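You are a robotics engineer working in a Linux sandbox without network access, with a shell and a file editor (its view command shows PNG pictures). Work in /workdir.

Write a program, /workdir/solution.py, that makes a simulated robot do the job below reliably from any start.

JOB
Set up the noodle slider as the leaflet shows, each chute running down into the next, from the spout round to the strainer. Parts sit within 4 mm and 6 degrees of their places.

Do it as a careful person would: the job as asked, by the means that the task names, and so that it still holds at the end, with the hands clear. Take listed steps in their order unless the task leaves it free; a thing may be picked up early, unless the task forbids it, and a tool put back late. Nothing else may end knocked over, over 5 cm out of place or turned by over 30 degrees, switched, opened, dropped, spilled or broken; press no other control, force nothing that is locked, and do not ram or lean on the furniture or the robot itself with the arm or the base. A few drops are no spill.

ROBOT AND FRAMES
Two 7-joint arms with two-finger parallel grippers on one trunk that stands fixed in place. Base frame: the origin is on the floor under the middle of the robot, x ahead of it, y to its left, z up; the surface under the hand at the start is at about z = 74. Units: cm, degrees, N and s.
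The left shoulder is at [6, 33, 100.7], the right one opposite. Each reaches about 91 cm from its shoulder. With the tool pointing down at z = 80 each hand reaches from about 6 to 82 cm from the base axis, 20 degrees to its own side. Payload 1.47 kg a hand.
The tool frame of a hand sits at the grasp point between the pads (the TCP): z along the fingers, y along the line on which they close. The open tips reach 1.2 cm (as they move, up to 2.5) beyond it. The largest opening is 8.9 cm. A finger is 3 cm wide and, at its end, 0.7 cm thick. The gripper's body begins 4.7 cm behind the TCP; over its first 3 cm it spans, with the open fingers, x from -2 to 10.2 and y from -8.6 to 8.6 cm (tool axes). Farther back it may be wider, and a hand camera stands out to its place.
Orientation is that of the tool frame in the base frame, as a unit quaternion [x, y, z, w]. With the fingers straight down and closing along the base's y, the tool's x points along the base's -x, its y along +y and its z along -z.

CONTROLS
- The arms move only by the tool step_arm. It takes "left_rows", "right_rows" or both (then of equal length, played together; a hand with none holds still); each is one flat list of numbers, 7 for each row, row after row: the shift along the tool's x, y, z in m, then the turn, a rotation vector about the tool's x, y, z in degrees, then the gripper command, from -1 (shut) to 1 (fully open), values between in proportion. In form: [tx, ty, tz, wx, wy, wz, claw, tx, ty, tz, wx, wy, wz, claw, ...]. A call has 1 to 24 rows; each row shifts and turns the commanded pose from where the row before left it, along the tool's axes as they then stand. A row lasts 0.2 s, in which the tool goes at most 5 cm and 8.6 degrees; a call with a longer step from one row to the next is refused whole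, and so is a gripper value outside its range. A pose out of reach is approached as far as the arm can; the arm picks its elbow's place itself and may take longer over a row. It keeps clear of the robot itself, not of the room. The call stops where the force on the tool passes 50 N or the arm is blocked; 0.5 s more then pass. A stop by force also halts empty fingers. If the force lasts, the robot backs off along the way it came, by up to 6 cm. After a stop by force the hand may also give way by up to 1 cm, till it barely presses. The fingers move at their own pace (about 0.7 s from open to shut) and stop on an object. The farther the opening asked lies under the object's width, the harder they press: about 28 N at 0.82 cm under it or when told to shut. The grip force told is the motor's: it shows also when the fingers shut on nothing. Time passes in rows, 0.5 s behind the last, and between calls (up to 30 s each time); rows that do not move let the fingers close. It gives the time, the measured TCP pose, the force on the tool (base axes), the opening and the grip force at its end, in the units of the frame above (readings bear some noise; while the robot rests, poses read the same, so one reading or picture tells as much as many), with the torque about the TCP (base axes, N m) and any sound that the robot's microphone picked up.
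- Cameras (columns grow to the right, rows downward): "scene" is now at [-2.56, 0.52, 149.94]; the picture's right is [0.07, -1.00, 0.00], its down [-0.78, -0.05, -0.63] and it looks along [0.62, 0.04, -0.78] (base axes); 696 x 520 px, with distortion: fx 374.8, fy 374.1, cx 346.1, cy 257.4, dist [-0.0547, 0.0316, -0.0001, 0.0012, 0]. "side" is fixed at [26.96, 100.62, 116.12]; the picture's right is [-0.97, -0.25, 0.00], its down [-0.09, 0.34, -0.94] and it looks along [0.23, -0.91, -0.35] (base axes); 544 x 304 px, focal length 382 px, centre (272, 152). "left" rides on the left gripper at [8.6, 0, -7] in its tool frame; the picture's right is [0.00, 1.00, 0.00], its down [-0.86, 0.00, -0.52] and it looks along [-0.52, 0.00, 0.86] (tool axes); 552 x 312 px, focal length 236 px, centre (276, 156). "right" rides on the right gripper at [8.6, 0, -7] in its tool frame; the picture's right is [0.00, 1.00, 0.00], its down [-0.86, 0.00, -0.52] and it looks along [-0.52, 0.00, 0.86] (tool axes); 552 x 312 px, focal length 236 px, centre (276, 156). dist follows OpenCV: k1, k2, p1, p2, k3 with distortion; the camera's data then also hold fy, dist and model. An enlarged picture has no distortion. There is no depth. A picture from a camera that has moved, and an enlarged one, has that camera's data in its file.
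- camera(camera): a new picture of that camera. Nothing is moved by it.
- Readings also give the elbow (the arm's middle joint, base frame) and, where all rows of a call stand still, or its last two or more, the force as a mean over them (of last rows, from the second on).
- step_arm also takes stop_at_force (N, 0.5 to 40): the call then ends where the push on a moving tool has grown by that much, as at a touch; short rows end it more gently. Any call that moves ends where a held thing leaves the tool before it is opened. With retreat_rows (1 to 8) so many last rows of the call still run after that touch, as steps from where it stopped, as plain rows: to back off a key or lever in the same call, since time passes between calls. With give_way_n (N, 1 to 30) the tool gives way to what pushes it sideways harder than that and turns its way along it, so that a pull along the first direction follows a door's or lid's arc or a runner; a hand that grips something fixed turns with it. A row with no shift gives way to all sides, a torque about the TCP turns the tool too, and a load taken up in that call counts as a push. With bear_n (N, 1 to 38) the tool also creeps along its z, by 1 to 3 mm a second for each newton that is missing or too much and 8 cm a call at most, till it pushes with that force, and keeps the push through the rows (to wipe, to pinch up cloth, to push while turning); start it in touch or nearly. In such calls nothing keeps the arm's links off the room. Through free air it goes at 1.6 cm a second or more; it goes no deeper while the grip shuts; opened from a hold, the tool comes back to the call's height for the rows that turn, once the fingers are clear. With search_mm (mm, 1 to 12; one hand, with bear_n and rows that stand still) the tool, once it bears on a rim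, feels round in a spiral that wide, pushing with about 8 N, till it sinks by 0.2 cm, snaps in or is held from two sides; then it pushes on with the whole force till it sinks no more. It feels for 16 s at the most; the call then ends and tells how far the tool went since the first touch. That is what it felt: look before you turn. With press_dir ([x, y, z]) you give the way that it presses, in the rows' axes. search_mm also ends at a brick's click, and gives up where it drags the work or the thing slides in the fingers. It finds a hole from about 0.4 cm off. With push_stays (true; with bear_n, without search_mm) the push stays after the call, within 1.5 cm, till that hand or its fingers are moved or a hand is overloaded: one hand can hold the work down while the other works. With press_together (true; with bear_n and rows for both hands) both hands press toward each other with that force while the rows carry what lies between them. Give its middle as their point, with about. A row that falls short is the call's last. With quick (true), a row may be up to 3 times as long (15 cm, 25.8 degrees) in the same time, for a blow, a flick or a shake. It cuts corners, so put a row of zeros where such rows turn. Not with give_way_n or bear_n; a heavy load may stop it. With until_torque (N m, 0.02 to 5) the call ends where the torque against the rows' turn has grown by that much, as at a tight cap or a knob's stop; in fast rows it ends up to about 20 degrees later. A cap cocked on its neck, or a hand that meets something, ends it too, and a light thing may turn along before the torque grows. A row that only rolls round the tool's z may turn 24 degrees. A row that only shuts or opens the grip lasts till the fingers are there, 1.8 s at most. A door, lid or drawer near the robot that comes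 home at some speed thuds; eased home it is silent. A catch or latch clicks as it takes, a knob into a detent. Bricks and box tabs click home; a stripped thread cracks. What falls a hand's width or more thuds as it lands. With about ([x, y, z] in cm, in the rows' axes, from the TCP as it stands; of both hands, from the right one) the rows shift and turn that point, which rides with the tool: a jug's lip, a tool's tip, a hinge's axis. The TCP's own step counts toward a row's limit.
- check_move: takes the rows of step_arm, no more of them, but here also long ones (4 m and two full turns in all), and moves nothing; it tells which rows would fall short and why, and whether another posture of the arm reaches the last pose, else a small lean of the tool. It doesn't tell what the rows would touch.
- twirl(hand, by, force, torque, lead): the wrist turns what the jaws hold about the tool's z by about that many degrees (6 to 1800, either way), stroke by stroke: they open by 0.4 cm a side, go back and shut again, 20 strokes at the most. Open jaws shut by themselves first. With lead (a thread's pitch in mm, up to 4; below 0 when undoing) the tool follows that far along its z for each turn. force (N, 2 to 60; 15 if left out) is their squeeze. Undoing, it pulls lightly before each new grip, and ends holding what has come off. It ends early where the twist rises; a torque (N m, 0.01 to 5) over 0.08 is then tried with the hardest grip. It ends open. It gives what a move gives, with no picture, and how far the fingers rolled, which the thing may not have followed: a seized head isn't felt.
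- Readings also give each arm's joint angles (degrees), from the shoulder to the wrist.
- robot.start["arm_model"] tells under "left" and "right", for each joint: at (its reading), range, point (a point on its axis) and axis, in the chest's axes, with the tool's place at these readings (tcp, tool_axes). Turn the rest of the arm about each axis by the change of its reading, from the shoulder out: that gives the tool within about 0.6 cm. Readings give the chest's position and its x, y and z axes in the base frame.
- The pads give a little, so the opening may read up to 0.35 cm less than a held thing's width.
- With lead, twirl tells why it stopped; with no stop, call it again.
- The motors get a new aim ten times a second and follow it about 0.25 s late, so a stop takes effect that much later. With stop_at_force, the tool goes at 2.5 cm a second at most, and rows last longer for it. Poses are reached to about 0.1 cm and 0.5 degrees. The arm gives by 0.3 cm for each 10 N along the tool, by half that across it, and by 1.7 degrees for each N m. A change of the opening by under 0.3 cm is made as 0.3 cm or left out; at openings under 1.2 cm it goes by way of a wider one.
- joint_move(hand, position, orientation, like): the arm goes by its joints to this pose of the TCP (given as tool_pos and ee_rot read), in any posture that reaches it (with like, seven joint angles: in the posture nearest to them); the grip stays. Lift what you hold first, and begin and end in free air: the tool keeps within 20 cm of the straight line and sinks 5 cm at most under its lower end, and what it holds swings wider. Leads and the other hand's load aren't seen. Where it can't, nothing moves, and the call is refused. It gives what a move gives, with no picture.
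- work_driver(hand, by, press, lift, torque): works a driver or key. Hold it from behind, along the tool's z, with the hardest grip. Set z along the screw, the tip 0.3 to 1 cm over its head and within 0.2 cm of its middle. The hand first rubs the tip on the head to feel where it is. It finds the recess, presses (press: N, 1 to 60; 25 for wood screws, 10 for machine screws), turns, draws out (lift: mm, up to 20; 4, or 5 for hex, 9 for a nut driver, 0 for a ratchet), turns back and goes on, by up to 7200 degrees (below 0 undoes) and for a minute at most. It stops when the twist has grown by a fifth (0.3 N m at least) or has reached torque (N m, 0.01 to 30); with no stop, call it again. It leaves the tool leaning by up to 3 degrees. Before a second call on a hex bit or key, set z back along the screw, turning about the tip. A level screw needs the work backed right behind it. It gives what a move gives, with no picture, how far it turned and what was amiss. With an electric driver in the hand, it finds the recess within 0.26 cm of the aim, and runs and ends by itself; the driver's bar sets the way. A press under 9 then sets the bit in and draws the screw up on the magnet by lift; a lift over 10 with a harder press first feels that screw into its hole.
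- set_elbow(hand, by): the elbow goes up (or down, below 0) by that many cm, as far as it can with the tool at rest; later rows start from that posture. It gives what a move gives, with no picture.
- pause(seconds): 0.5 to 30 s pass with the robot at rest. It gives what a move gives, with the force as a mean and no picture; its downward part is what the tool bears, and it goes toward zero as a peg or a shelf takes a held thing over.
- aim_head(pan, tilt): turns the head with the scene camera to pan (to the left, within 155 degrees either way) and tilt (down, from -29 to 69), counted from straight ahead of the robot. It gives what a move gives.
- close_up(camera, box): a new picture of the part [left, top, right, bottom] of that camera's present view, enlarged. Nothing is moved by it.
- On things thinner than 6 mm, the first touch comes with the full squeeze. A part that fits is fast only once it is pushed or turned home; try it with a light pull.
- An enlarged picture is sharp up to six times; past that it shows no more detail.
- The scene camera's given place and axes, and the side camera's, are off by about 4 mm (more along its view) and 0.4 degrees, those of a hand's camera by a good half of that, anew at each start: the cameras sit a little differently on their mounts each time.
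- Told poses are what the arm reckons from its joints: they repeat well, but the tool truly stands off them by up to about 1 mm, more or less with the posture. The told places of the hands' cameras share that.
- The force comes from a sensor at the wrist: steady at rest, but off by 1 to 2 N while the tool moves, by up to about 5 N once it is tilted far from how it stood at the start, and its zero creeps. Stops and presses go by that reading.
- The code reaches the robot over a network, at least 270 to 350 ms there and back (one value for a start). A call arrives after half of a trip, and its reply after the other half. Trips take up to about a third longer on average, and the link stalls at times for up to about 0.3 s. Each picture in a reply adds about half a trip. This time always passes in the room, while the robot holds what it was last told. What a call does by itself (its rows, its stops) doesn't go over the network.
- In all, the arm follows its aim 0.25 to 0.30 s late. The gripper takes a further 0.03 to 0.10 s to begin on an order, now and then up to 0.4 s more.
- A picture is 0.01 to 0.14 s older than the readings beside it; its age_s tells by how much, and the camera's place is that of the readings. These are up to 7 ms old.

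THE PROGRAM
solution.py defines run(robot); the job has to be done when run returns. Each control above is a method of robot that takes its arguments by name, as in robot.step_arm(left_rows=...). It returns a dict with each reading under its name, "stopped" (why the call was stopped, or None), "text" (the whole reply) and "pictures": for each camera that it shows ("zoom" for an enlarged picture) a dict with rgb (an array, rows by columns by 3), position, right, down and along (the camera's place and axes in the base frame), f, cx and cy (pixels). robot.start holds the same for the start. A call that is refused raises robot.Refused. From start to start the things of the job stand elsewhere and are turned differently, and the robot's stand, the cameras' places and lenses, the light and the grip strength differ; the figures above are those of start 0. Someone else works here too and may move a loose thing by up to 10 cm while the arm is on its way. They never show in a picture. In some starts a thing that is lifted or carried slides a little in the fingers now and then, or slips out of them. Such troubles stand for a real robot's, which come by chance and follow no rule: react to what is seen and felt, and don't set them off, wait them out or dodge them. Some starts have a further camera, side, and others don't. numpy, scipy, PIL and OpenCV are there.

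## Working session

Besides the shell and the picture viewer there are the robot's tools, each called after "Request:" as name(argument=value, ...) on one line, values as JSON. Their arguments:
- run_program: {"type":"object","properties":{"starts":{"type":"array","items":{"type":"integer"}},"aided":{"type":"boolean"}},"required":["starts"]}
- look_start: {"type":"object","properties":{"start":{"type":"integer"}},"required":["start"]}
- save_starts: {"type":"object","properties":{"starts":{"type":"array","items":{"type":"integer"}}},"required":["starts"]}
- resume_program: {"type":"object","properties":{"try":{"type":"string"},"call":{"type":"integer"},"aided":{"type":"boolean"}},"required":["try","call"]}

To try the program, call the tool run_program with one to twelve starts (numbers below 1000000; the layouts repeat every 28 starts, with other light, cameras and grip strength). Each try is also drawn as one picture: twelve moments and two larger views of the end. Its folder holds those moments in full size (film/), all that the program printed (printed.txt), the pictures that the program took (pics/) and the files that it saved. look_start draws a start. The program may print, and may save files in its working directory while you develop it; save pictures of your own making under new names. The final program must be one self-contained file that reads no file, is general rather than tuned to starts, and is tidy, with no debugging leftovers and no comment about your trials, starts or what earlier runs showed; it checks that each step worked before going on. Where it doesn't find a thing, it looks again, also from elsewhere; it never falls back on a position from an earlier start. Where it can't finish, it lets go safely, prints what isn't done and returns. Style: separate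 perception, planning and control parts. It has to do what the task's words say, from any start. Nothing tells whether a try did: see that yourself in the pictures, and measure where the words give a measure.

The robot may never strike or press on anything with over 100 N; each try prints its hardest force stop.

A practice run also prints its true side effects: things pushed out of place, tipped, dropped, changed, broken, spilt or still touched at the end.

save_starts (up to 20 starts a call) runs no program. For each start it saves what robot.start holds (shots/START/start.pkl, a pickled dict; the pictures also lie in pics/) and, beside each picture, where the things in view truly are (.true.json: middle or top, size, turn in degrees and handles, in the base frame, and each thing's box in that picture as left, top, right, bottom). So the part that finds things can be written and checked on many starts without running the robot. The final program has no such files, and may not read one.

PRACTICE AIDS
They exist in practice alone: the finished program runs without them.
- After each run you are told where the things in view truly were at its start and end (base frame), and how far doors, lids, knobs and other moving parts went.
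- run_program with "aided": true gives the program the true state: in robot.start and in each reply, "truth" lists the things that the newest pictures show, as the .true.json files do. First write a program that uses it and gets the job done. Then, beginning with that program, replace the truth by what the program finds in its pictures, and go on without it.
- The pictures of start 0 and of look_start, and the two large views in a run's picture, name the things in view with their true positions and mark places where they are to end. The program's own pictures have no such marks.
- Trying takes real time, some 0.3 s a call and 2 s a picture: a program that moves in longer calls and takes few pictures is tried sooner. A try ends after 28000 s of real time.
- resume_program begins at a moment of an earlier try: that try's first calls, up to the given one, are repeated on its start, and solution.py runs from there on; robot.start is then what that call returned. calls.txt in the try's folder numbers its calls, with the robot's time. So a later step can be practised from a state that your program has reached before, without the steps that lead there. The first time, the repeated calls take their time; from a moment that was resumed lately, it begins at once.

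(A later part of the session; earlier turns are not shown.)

```bash
cd /workdir && wc -l src/*.py && cat src/60_job.py
```

```text
    19 src/00_head.py
   181 src/10_geometry.py
   142 src/20_models.py
   183 src/25_parts.py
   356 src/30_perception.py
   146 src/35_eyes.py
   196 src/38_scene.py
   484 src/40_planning.py
   187 src/50_control.py
   374 src/60_job.py
  2268 total


# ------------------------------------------------------------------- the job

HEAD_PANS, HEAD_TILT = (3.0, 18.0, -14.0), 52.0
ATTEMPTS = 8


def is_parked(arm):
    return distance_between(arm.pose, PARKING[arm.side]) < 2


class Job:
    def __init__(self, robot):
        self.link = Link(robot)
        self.arms = {side: Arm(self.link, side) for side in SHOULDERS}
        self.eyes = Eyes(self.link, self.arms)
        self.scene = Scene(leaflet_steps())
        self.calibrated = False
        self.plan = None                  # under way
        self.failed = []                  # the reaches of plans that were broken off
        self.setbacks = Counter()         # by step

    # Getting about

    def partner(self, arm):
        return next(other for other in self.arms.values() if other is not arm)

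    def obstacles(self, arm=None, but=None):
        """All that stands about but one thing and, for an arm, the other arm with what that holds."""
        bodies, level = [thing.body for thing in self.scene.placed(but)], self.scene.table
        if arm:
            other = self.partner(arm)
            bodies += [*limb_bodies(other.side, other.pose), (HAND_SHAPE, other.pose)]
            bodies += other.bodies[:1] if other.thing is but else other.bodies
        return Obstacles(bodies, min(level, but.kind.shape.bottom(but.pose)) if but else level)

    def route(self, arm, goal):
        way = arm.side, arm.pose, goal, arm.load, self.obstacles(arm)
        route = plan_route(*way) or plan_route(*way, caution=0.3)
        if route is None:
            raise Trouble(f"the {arm.side} hand has no clear way")
        return route

    def travel(self, arm, goal):
        if all(map(is_parked, self.arms.values())):
            # Taken by the joints, the long sweep doesn't roll the upper arm.
            with suppress(Trouble):
                arm.jump(high_over(arm.side, goal[:3, 3]))
        arm.move(*self.route(arm, goal))
        arm.raise_elbow()

    def park(self, arm):
        if not is_parked(arm):
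            arm.raise_elbow()
            arm.move(*self.route(arm, PARKING[arm.side]))
            if arm.twisted:
                arm.jump(PARKING[arm.side])

    # Looking

    def scene_views(self):
        middle = np.array([50, 0, TABLE + 3]) if self.scene.base.pose is None else self.scene.base.centre
        return [self.eyes.view("scene")] + [self.eyes.view_of("scene", middle + (3, y, 0), 25) for y in (-32, 5, 38)]

    def survey(self):
        """Looks over the table with the hands out of the way, and with the head turned too if something is lost."""
        for arm in self.arms.values():
            self.park(arm)
        for pan in HEAD_PANS:
            self.link.call("aim_head", pan=pan, tilt=HEAD_TILT)
            self.scene.update(self.scene_views())
            if not any(thing.lost and not thing.astray for thing in (self.scene.base, *self.scene.parts)):
                break
        if self.scene.base.lost:
            raise Trouble("the base is nowhere to be seen")

    def search(self, part):
        """Looks for a lost part with the hands: where the head sees something like it, where it was, and then all over."""
        self.link.call("aim_head", pan=HEAD_PANS[0], tilt=HEAD_TILT)
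        last = self.scene.base.centre if part.pose is None else part.centre
        lookouts = [np.array([x, y, self.scene.table]) for x in (38, 62) for y in (-48, -24, 0, 24, 48)]
        lookouts.sort(key=lambda point: np.linalg.norm(point - last))
        visited = []
        for point in self.scene.traces_of(part, self.scene_views()[1:]) + [last] + lookouts:
            if part.lost and all(np.linalg.norm(point - other) > 8 for other in visited):
                visited.append(point)
                if views := self.views_round(point):
                    self.scene.locate(part, views)
        for arm in self.arms.values():
            self.park(arm)

    def views_round(self, point):
        """Views of the point from three sides, by the hand that gets at it best."""
        obstacles, sides = self.obstacles(), sorted(SHOULDERS, key=lambda side: np.linalg.norm(point - SHOULDERS[side]))
        options = [(side, plan_viewpoints(side, point, distance, 3, obstacles)) for distance in (30, 38) for side in sides]
        side, tools = max(options, key=lambda option: len(option[1]))
        arm, views = self.arms[side], []
        self.park(self.partner(arm))
        arm.opening = FULL_OPENING
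        for tool in tools:
            with suppress(Trouble):
                self.travel(arm, tool)
                views.append(self.eyes.view(side))
        return views

    def calibrate(self):
        """Finds the errors of the cameras' mounts and colours, and the table's height, from views of the base."""
        base, poses = self.scene.base, []
        others = self.scene.bodies(base)
        for side, arm in self.arms.items():
            views, fits = [], []
            for tool in plan_viewpoints(side, base.centre, 31, 4, self.obstacles()):
                self.travel(arm, tool)
                view = self.eyes.view(side)
                fit = fit_pose([view], BASE.shape, base.pose, (0.7, 0.7, 0.5, 0.6, 0.6, 1), others)
                if fit.quality > 0.6:
                    views.append(view)
                    fits.append(fit)
            if len(fits) < 2:
                raise Trouble("the base doesn't show well")
            poses.append(self.eyes.calibrate(side, views, fits, upright(base.pose), (1, 1, 0.15, 0.03, 0.03, 2), (0.3, 0.3)))
            self.park(arm)
        self.scene.rebase(upright(np.mean(poses, axis=0)))
        self.eyes.view("scene")
        view = self.eyes.view_of("scene", base.centre, 15)
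        fit = fit_pose([view], BASE.shape, base.pose, (0.8, 0.8, 0.8, 0.6, 0.6, 1), others)
        if fit.quality > 0.6:
            self.eyes.calibrate("scene", [view], [fit], base.pose, np.full(6, 0.01), (0.5, 0.45))
        self.calibrated = True

    def measure(self, arm, thing, guesses, spread):
        return self.scene.measure(thing, self.eyes.views_of(arm.side, thing.kind, guesses[0]), guesses, spread)

    def measure_hold(self, arm):
        """Sees how the held part sits in the fingers; tells whether it showed."""
        views = self.eyes.views_of(arm.side, arm.thing.kind, arm.pose @ arm.hold)
        hold = self.scene.measure_hold(arm.thing.kind, views, self.eyes.tool_in(arm.side, views[0]), arm.hold)
        if hold is not None:
            arm.hold = hold
        arm.thing.pose = arm.pose @ arm.hold
        return hold is not None

    def measure_seat(self, step, setting):
        """Looks at the step's seat from two sides, with the empty hand turned as it will set the part in."""
        arm, carrier = self.arms[setting.side], self.scene.carrier_of(step)
        seat = apply(self.scene.place_of(step), (0, 0, step.kind.entry / 2))
        corners = apply(carrier.pose, carrier.kind.shape.corners)
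        landmarks = corners[np.linalg.norm(corners - seat, axis=1) < 3.8]
        nearby = [thing.body for thing in self.scene.placed() if np.linalg.norm(thing.centre - seat) < 22]
        arm.opening, views = 1.5, []
        glances = plan_glances(arm.side, setting.above, arm.opening, landmarks, self.obstacles(), nearby)
        for tool in sorted(glances, key=lambda tool: distance_between(tool, arm.pose)):
            self.travel(arm, tool)
            views.append(self.eyes.view_of(arm.side, seat, 4.5))
        if not self.scene.measure_seat(step, views, seat):
            raise Trouble(f"the seat for the {step.name} isn't where it should be")

    # Choosing how

    def bias(self, reach):
        """Reaches like those that failed cost more, and so do changes to the plan that is under way."""
        cost = 0.5 * sum(map(reach.resembles, self.failed))
        if self.plan:
            planned = self.plan.taking if isinstance(reach, Taking) else self.plan.setting
            cost += angle_between(reach.tool, planned.tool) / 60 + 3 * (reach.side != planned.side)
        return cost

    def planner(self, part, step):
        return Planner(self.scene, part, self.scene.base.pose @ step.place, self.obstacles(but=part), self.bias)

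    def make_plan(self, parts, step):
        """Plans for the first of the parts that one hand can bring to the step's place, or else two."""
        planners = [self.planner(part, step) for part in parts]
        for way, planner in itertools.product((Planner.direct, Planner.by_handover), planners):
            if plan := way(planner):
                self.plan = plan
                return plan
        for part in parts:
            part.lost = True
        raise Trouble("no grasp takes the part to its place")

    # Moving parts

    def approach(self, taking, revise):
        """Brings the hand before the part and looks at it from there, till revise() gives a taking from about there."""
        thing = taking.thing
        for look in range(5):
            arm, hover = self.arms[taking.side], taking.tool @ shift(z=-HOVER)
            if not thing.held_by:
                self.park(self.partner(arm))
            arm.opening = taking.room[1]
            if look and distance_between(hover, arm.pose) < 2 and angle_between(hover, arm.pose) < 12:
                arm.move(hover)
                return taking
            self.travel(arm, hover)
            spread = (0.35, 0.35, 0.12, 0.3, 0.3, 10) if thing.stands else (0.4, 0.4, 0.4, 3, 3, 10)
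            if not self.measure(arm, thing, [thing.pose] if look or thing.held_by else thing.kind.alike(thing.pose), spread):
                raise Trouble(f"the {thing.name} isn't where it should be")
            taking = revise()
        raise Trouble(f"the {thing.name} doesn't stay in its place")

    def take(self, taking, revise):
        """Grips the part and gives the arm that holds it."""
        taking = self.approach(taking, revise)
        arm, thing = self.arms[taking.side], taking.thing
        spread = (0.2, 0.2, 0.1, 0.3, 0.3, 2) if thing.stands else (0.2, 0.2, 0.2, 1.5, 1.5, 3)
        if arm.feel(taking.tool, force=6, pace=0.5):
            if distance_between(arm.pose, taking.tool) > 0.5:
                raise Trouble(f"the fingers met something before the {thing.name}")
            arm.slide(-0.2 * arm.pose[:3, 2], pace=0.2)
        elif self.measure(arm, thing, [thing.pose], spread):
            if distance_between(arm.pose, thing.pose @ taking.grasp.pose) > 0.08:
                arm.move(thing.pose @ taking.grasp.pose)
        elif thing.stands:
            raise Trouble(f"the {thing.name} is no longer between the fingers")
        arm.grip(thing, taking.grasp.width)
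        thing.lost = False
        return arm

    def hand_over(self, giver, step):
        """Passes the held part to the other hand, in a grasp with which that can set it in."""
        thing, taker = giver.thing, self.partner(giver)
        self.measure_hold(giver)
        handover = self.planner(thing, step).handover(giver.side, Grasp(invert(giver.hold), giver.girth))
        if handover is None:
            raise Trouble(f"the {taker.side} hand can't take over the {thing.name}")
        self.plan.setting = handover.setting
        self.travel(giver, handover.pose @ invert(giver.hold))
        self.measure_hold(giver)

        def taking():
            reach = Taking(taker.side, thing, handover.grasp, thing.pose @ handover.grasp.pose, self.obstacles(taker, thing))
            if reach.cost == np.inf:
                raise Trouble(f"the {taker.side} hand has no room at the {thing.name}")
            return reach

        self.take(taking(), taking)
        self.let_go(giver)
        self.park(giver)
        return taker

    def set_in(self, arm, goal):
        """Brings the held part to the goal, from straight above; where it doesn't go in, it feels round."""
        kind, name = arm.thing.kind, arm.thing.name
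        self.measure_hold(arm)
        self.travel(arm, shift(z=LIFT) @ goal @ invert(arm.hold))
        searches = {twist: SeatSearch(kind, goal) for twist in kind.twists}
        for number, twist in enumerate((0, *(6 * kind.twists)[:6])):
            if not self.measure_hold(arm) and number > 1:
                raise Trouble(f"the {name} doesn't show well in the fingers")
            tool = goal @ turn(Z, twist) @ invert(arm.hold)
            if self.obstacles().least_gap(arm.side, [tool], Load(arm.width)) < 0.01:
                raise Trouble(f"the fingers have no room to set the {name} in")
            if arm.insert(tool, searches[twist], 6 if number else 1):
                self.measure_hold(arm)
                if arm.thing.pose[2, 3] < goal[2, 3] + 0.5 and tilt_of(invert(goal) @ arm.thing.pose) < 3.5:
                    return
                arm.slide((kind.entry + 1.0) * Z, pace=0.4)
        raise Trouble(f"the {name} doesn't go in")

    def let_go(self, arm):
        """Opens the fingers as far as there is room, draws the hand back and gives the thing that it held."""
        thing, obstacles = arm.part_with(), self.obstacles(arm)
        gaps = {spare: min(obstacles.hand_gap(arm.pose, arm.width + spare), 0.3) for spare in (1.6, 1.0, 0.6, 0.4)}
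        arm.set_opening(arm.width + (max(gaps, key=gaps.get) if any(gaps.values()) else min(gaps)))
        arm.move(arm.pose @ shift(z=-2.5), arm.pose @ shift(z=-HOVER), pace=1.2)
        return thing

    def mount(self, step):
        parts = rank_parts(self.scene, step)
        if not parts:
            self.setbacks[step] += 2
            raise Trouble("the part is nowhere to be seen")
        part = self.make_plan(parts, step).taking.thing
        self.measure_seat(step, self.plan.setting)
        arm = self.take(self.plan.taking, lambda: self.make_plan([part], step).taking)
        arm.move(shift(z=LIFT) @ arm.pose, pace=0.8)
        if arm.side != self.plan.setting.side:
            arm = self.hand_over(arm, step)
        goal = part.kind.nearest(self.scene.place_of(step), self.plan.setting.tool @ arm.hold)
        self.set_in(arm, goal)
        if tilt_of(step.sags[0]) > 1:
            # Eased most of the way into its sag, it doesn't tip over with a jolt.
            arm.move(poses_between(arm.side, arm.pose, part.pose @ step.sags[0] @ invert(arm.hold), [0.8])[0], pace=0.2)
        self.let_go(arm)
        if not self.measure(arm, part, [goal @ sag for sag in step.sags], (0.25, 0.25, 0.3, 1.5, 1.5, 3)):
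            raise Trouble(f"the {part.name} doesn't show in its place")
        if not self.scene.sits_right(step, part.pose):
            part.lost = part.astray = True
            raise Trouble(f"the {part.name} doesn't sit right")
        part.pose, part.step, part.astray = part.kind.nearest(part.pose, self.scene.base.pose @ step.place), step, False

    # Setbacks

    def back_off(self, arm):
        """Frees an empty hand from what it was at, and parks it."""
        if not is_parked(arm):
            if arm.opening < arm.width + 0.2:
                arm.set_opening(arm.width + 1.0)
            if self.obstacles(arm).least_gap(arm.side, [arm.pose], arm.load) < 2:
                arm.slide(-4 * arm.pose[:3, 2], pace=1.2)
            self.park(arm)

    def put_down(self, arm):
        """Leaves the held part in a resting place or, failing that, on whatever is under the hand."""
        thing = arm.thing
        arm.slide(LIFT * Z, pace=0.8)
        self.measure_hold(arm)
        grasp, obstacles = Grasp(invert(arm.hold), arm.girth), self.obstacles(arm)
        places = (place for place in resting_places(self.scene, thing, arm.origin)
                  if any(s.side == arm.side and s.cost < np.inf for s in Setting.options(thing, place, [grasp], obstacles)))
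        for place in itertools.islice(places, 2):
            with suppress(Trouble):
                self.set_in(arm, place)
                self.let_go(arm)
            if arm.thing is None:
                return
        arm.feel(shift(z=self.scene.table - 2 - thing.kind.shape.bottom(arm.pose @ arm.hold)) @ arm.pose, force=4, pace=0.5)
        self.let_go(arm)
        thing.lost = thing.astray = True

    def recover(self):
        """Ends whatever was under way, with both hands empty and parked."""
        for arm in sorted(self.arms.values(), key=lambda arm: arm.thing is not None):
            with suppress(Trouble):
                if arm.thing:
                    self.put_down(arm)
            with suppress(Trouble):
                if arm.thing is None:
                    self.back_off(arm)

    # From start to end

    def prepare(self):
        for arm in self.arms.values():
            arm.slide(max(107 - arm.pose[2, 3], 0) * Z, pace=3)
            arm.jump(PARKING[arm.side])
        self.survey()
        self.calibrate()

    def assemble(self):
        """Takes the steps in their order, looking over the table before each and after the last."""
        step = self.scene.steps[0]
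        for _ in range(3 * len(self.scene.steps) + ATTEMPTS):
            self.plan = None
            try:
                if not self.calibrated:
                    self.prepare()
                self.survey()
                for part in self.scene.parts:
                    if part.lost:
                        self.search(part)
                if not self.scene.undone():
                    return
                step = self.scene.undone()[0]
                self.mount(step)
            except Trouble as trouble:
                print(f"At the {step.name}: {trouble}.")
                self.setbacks[step] += 1
                self.failed += [self.plan.taking, self.plan.setting] if self.plan else []
                for part in self.scene.parts:
                    part.astray |= part.lost and self.setbacks[step] > 1
                self.recover()
                if self.setbacks[step] >= ATTEMPTS:
                    return


def run(robot):
    job = Job(robot)
    job.assemble()
    job.recover()
    undone = ", ".join(step.name for step in job.scene.undone())
    print(f"Not done: {undone}." if undone else "The noodle slider is set up.")
```

```bash
cd /workdir && cat src/38_scene.py
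```

```text
TABLE = 74.0


def upright(pose):
    return make_pose(pose[:3, 3]) @ turn(Z, heading(pose[:, 0]))


class Scene:
    """What is known of the things on the table, and how views bring it up to date."""

    def __init__(self, steps):
        self.steps, self.table = steps, TABLE
        self.base, self.holder = Thing("base", BASE), Thing("pillar holder", HOLDER)
        self.fixtures = [self.base, Thing("carton", CARTON), Thing("leaflet", LEAFLET), self.holder]
        self.parts = [Thing("chute" if step.kind is CHUTE else step.name, step.kind)
                      for step in sorted(steps, key=lambda step: (step.kind is not CHUTE, -step.kind.shape.radius))]

    def placed(self, *but):
        """The things that stand somewhere; a lost one counts as being where it was last seen."""
        return [t for t in self.fixtures + self.parts if t.pose is not None and not t.held_by and t not in but]

    def bodies(self, *but):
        return [thing.body for thing in self.placed(*but) if not thing.lost]

    def loose(self, kind):
        return [part for part in self.parts if part.kind is kind and part.step is None and not part.lost]

    def part_of(self, step):
        return next((part for part in self.parts if part.step is step and not part.lost), None)

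    def undone(self):
        return [step for step in self.steps if self.part_of(step) is None]

    def carrier_of(self, step):
        return self.part_of(step.carrier) if step.carrier else self.base

    def place_of(self, step):
        """Where the part has to go: onto its carrier as that stands, turned as the leaflet shows if the play allows."""
        meant, seat = self.base.pose @ step.place, self.carrier_of(step).pose @ step.seat
        twist = wrap(heading(seat[:, 0]) - heading(meant[:, 0]))
        return shift(*seat[:3, 3]) @ turn(Z, twist - np.clip(twist, -1.5, 1.5)) @ make_pose(rotation=meant[:3, :3])

    def holder_seats(self, kind):
        """The poses in which a part of this kind may stand in a free hole of the holder."""
        if kind not in RODS or self.holder.lost:
            return []
        seats = [self.holder.pose @ hole @ shift(z=-PEG_LENGTH) for hole in HOLDER_HOLES]
        return [seat for seat in seats if not self.taken(seat)]

    def hints(self, thing):
        """Where to look first for a lost thing."""
        return self.holder_seats(thing.kind) + ([] if thing.pose is None or thing.step else [thing.pose])

    def on_table(self, points, margin=0):
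        x, y, _ = np.transpose(points)
        if self.base.pose is None:
            return (25 < x) & (x < 80) & (abs(y) < 40)
        return (abs(x - self.base.centre[0] - 8) < 34 - margin) & (abs(y - self.base.centre[1]) < 75 - margin)

    def update(self, views):
        """Checks the known things in a wide view and the closer ones after it, and searches for the lost."""
        for things in (self.fixtures, self.parts):
            suited = {thing: views[:1] if thing.kind.shape.radius > 17 else views[1:] for thing in things}
            for thing in things:
                if not (thing.lost or thing.held_by):
                    self.review(thing, suited[thing])
            for thing in things:
                if thing.lost and not thing.astray:
                    self.find(thing, suited[thing])

    def rebase(self, pose):
        """Takes the base's pose as the hands' cameras found it; all else is to be found anew from there."""
        error, self.table = pose @ invert(self.base.pose), pose[2, 3]
        for thing in self.placed():
            thing.pose, thing.lost = error @ thing.pose, thing is not self.base

    def review(self, thing, views):
        shape, others = thing.kind.shape, self.bodies(thing)
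        shown, coloured = coverage(views, shape, thing.pose, others)
        if shown < 0.4 or thing.step and coloured > 0.6:
            return
        fit = fit_pose(views, shape, thing.pose, (0.5, 0.5, 0.1, 0.1, 0.1, 2), others)
        if credit(views, shape, fit, others) < thing.kind.credible:
            thing.lost = True
        elif thing.step is None and distance_between(fit.pose, thing.pose) > 0.35:
            self.relocate(thing, fit.pose)

    def relocate(self, thing, pose):
        if thing is self.base and thing.pose is not None:
            for part in self.parts:
                if part.step:
                    part.pose = pose @ invert(thing.pose) @ part.pose
        if thing is self.holder:
            for part in self.parts:
                part.lost |= part.kind in RODS and not (part.step or part.astray)
        thing.pose, thing.step, thing.lost = upright(pose) if tilt_of(pose) < 3 else pose, None, False

    def find_seated(self, thing, views):
        """Looks for the thing in the free seats of its kind; tells whether it sits right in one."""
        shape, others = thing.kind.shape, self.bodies()
        for step in self.undone():
            if step.kind is thing.kind and self.base.pose is not None and self.carrier_of(step):
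                guesses = [self.place_of(step) @ sag for sag in step.sags]
                fit = best_fit(views, shape, guesses, (0.3, 0.3, 0.2, 1, 1, 1), others)
                if credit(views, shape, fit, others) > 0.6 and self.sits_right(step, fit.pose):
                    thing.pose, thing.step, thing.lost, thing.astray = fit.pose, step, False, False
                    return True
        return False

    def find(self, thing, views):
        """Searches for the thing upright: in the seat that it had, in the holder, where it was, and then all over."""
        if thing.step and self.find_seated(thing, views):
            return
        kind, others = thing.kind, self.bodies()
        best, slack = (kind.credible, None), 0.5 + kind.shape.radius / 25
        for guess in itertools.chain(self.hints(thing), likely_places(views, kind, self.table, self.on_table, others)):
            if not self.taken(guess):
                guesses = [guess] if kind in RODS else kind.alike(guess)
                fit = best_fit(views, kind.shape, guesses, (slack, slack, 0.1, 0.1, 0.1, 7), others)
                sure = credit(views, kind.shape, fit, others)
                if sure > best[0] and not self.taken(fit.pose):
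                    best = sure, fit.pose
                if best[0] > 0.85:
                    break
        if best[1] is not None:
            self.relocate(thing, best[1])

    def traces_of(self, part, views):
        """Points at which single views have something like the part, the likeliest first."""
        region = partial(self.on_table, margin=5)
        matches = [match_silhouettes([view], part.kind.shape, self.bodies(), self.table, region)[0] for view in views]
        matches.sort(key=itemgetter(0), reverse=True)
        return [apply(pose, part.kind.shape.centre) for score, pose in matches if score > 0.3]

    def locate(self, part, views):
        """Searches views from several sides for the part: in its seat, leaning where it may stand, and in any attitude."""
        if self.find_seated(part, views):
            return
        kind, shape, others = part.kind, part.kind.shape, self.bodies()
        guesses = [fit_pose(views, shape, hint, (0.4, 0.4, 0.3, 5, 5, 10), others, hint).pose for hint in self.hints(part)]
        guesses += rough_poses(views, kind, others, self.table, self.on_table)
        fits = [best_fit(views, shape, kind.alike(guess), (0.3, 0.3, 0.3, 4, 4, 8), others) for guess in guesses]
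        sure, pose = max(((credit(views, shape, fit, others), fit.pose) for fit in fits if not self.taken(fit.pose)),
                         key=itemgetter(0), default=(0, None))
        if sure < 0.5:
            return
        if kind in RODS:
            # Its ends are alike: the foot is the lower one, or else the one nearer to where the foot last was.
            last = pose if part.pose is None else part.pose
            pose = min((pose, shape.turned(pose, turn(Y, 180))), key=lambda end: distance_between(end, last) - 12 * end[2, 2])
        self.relocate(part, pose)

    def taken(self, pose):
        return any(distance_between(pose, part.pose) < 1.5 for part in self.parts if not (part.lost or part.held_by))

    def sits_right(self, step, pose):
        """Whether a part in this pose is down in its seat and stands as it should."""
        def near(place):
            offset = apply(pose, step.kind.shape.centre) - apply(place, step.kind.shape.centre)
            twist = 0 if step.kind.turns > 4 else abs(wrap(heading(pose[:, 0]) - heading(place[:, 0])))
            lean = tilt_of(invert(place) @ pose)
            return offset[2] < 0.35 and np.linalg.norm(offset[:2]) < 0.55 and lean < 3.2 and twist < 5

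        return any(near(step.kind.nearest(self.place_of(step) @ sag, pose)) for sag in step.sags)

    def measure(self, thing, views, guesses, spread):
        """Fits the thing to close views; tells whether it is about where it was thought to be."""
        others = self.bodies(thing)
        fit = best_fit(views, thing.kind.shape, guesses, spread, others)
        thing.lost = credit(views, thing.kind.shape, fit, others) < 0.28
        if not thing.lost:
            thing.pose = thing.kind.nearest(fit.pose, thing.pose)
        return not thing.lost

    def measure_seat(self, step, views, seat):
        """Fits the carrier to close views of the seat; tells whether it is about where it was."""
        carrier = self.carrier_of(step)
        spread = (0.2, 0.2, 0.15, 0.1, 0.1, 0.3 if carrier is self.base else 2)
        fit = fit_pose(views, carrier.kind.shape, carrier.pose, spread, self.bodies(carrier), axes=shift(*seat))
        if min(fit.quality, 2 * fit.firmness) > 0.25:
            carrier.pose = fit.pose
        return carrier.pose is fit.pose

    def measure_hold(self, kind, views, tool, hold):
        """A held part's pose in the tool frame; None if it doesn't show. It may have slid from the given one,
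        and a chute rolls easily between the pads."""
        others, best = self.bodies(), None
        for slack, slid in ((1, 0), (3, 0), (6, 0), (3, 0.6), (3, 1.2), (3, 1.8), (3, 2.4)):
            roll = max(slack, 4) if kind is CHUTE else slack
            spread = (0.15 * slack, 0.08 * slack, 0.15 * slack, roll, 2 * slack, 1.5 * slack)
            fit = fit_pose(views, kind.shape, shift(z=-slid) @ tool @ hold, spread, others, axes=tool @ shift(z=1.5))
            if best is None or fit.support > 1.1 * best.support:
                best = fit
        return invert(tool) @ best.pose if credit(views, kind.shape, best, others) > 0.28 else None
```

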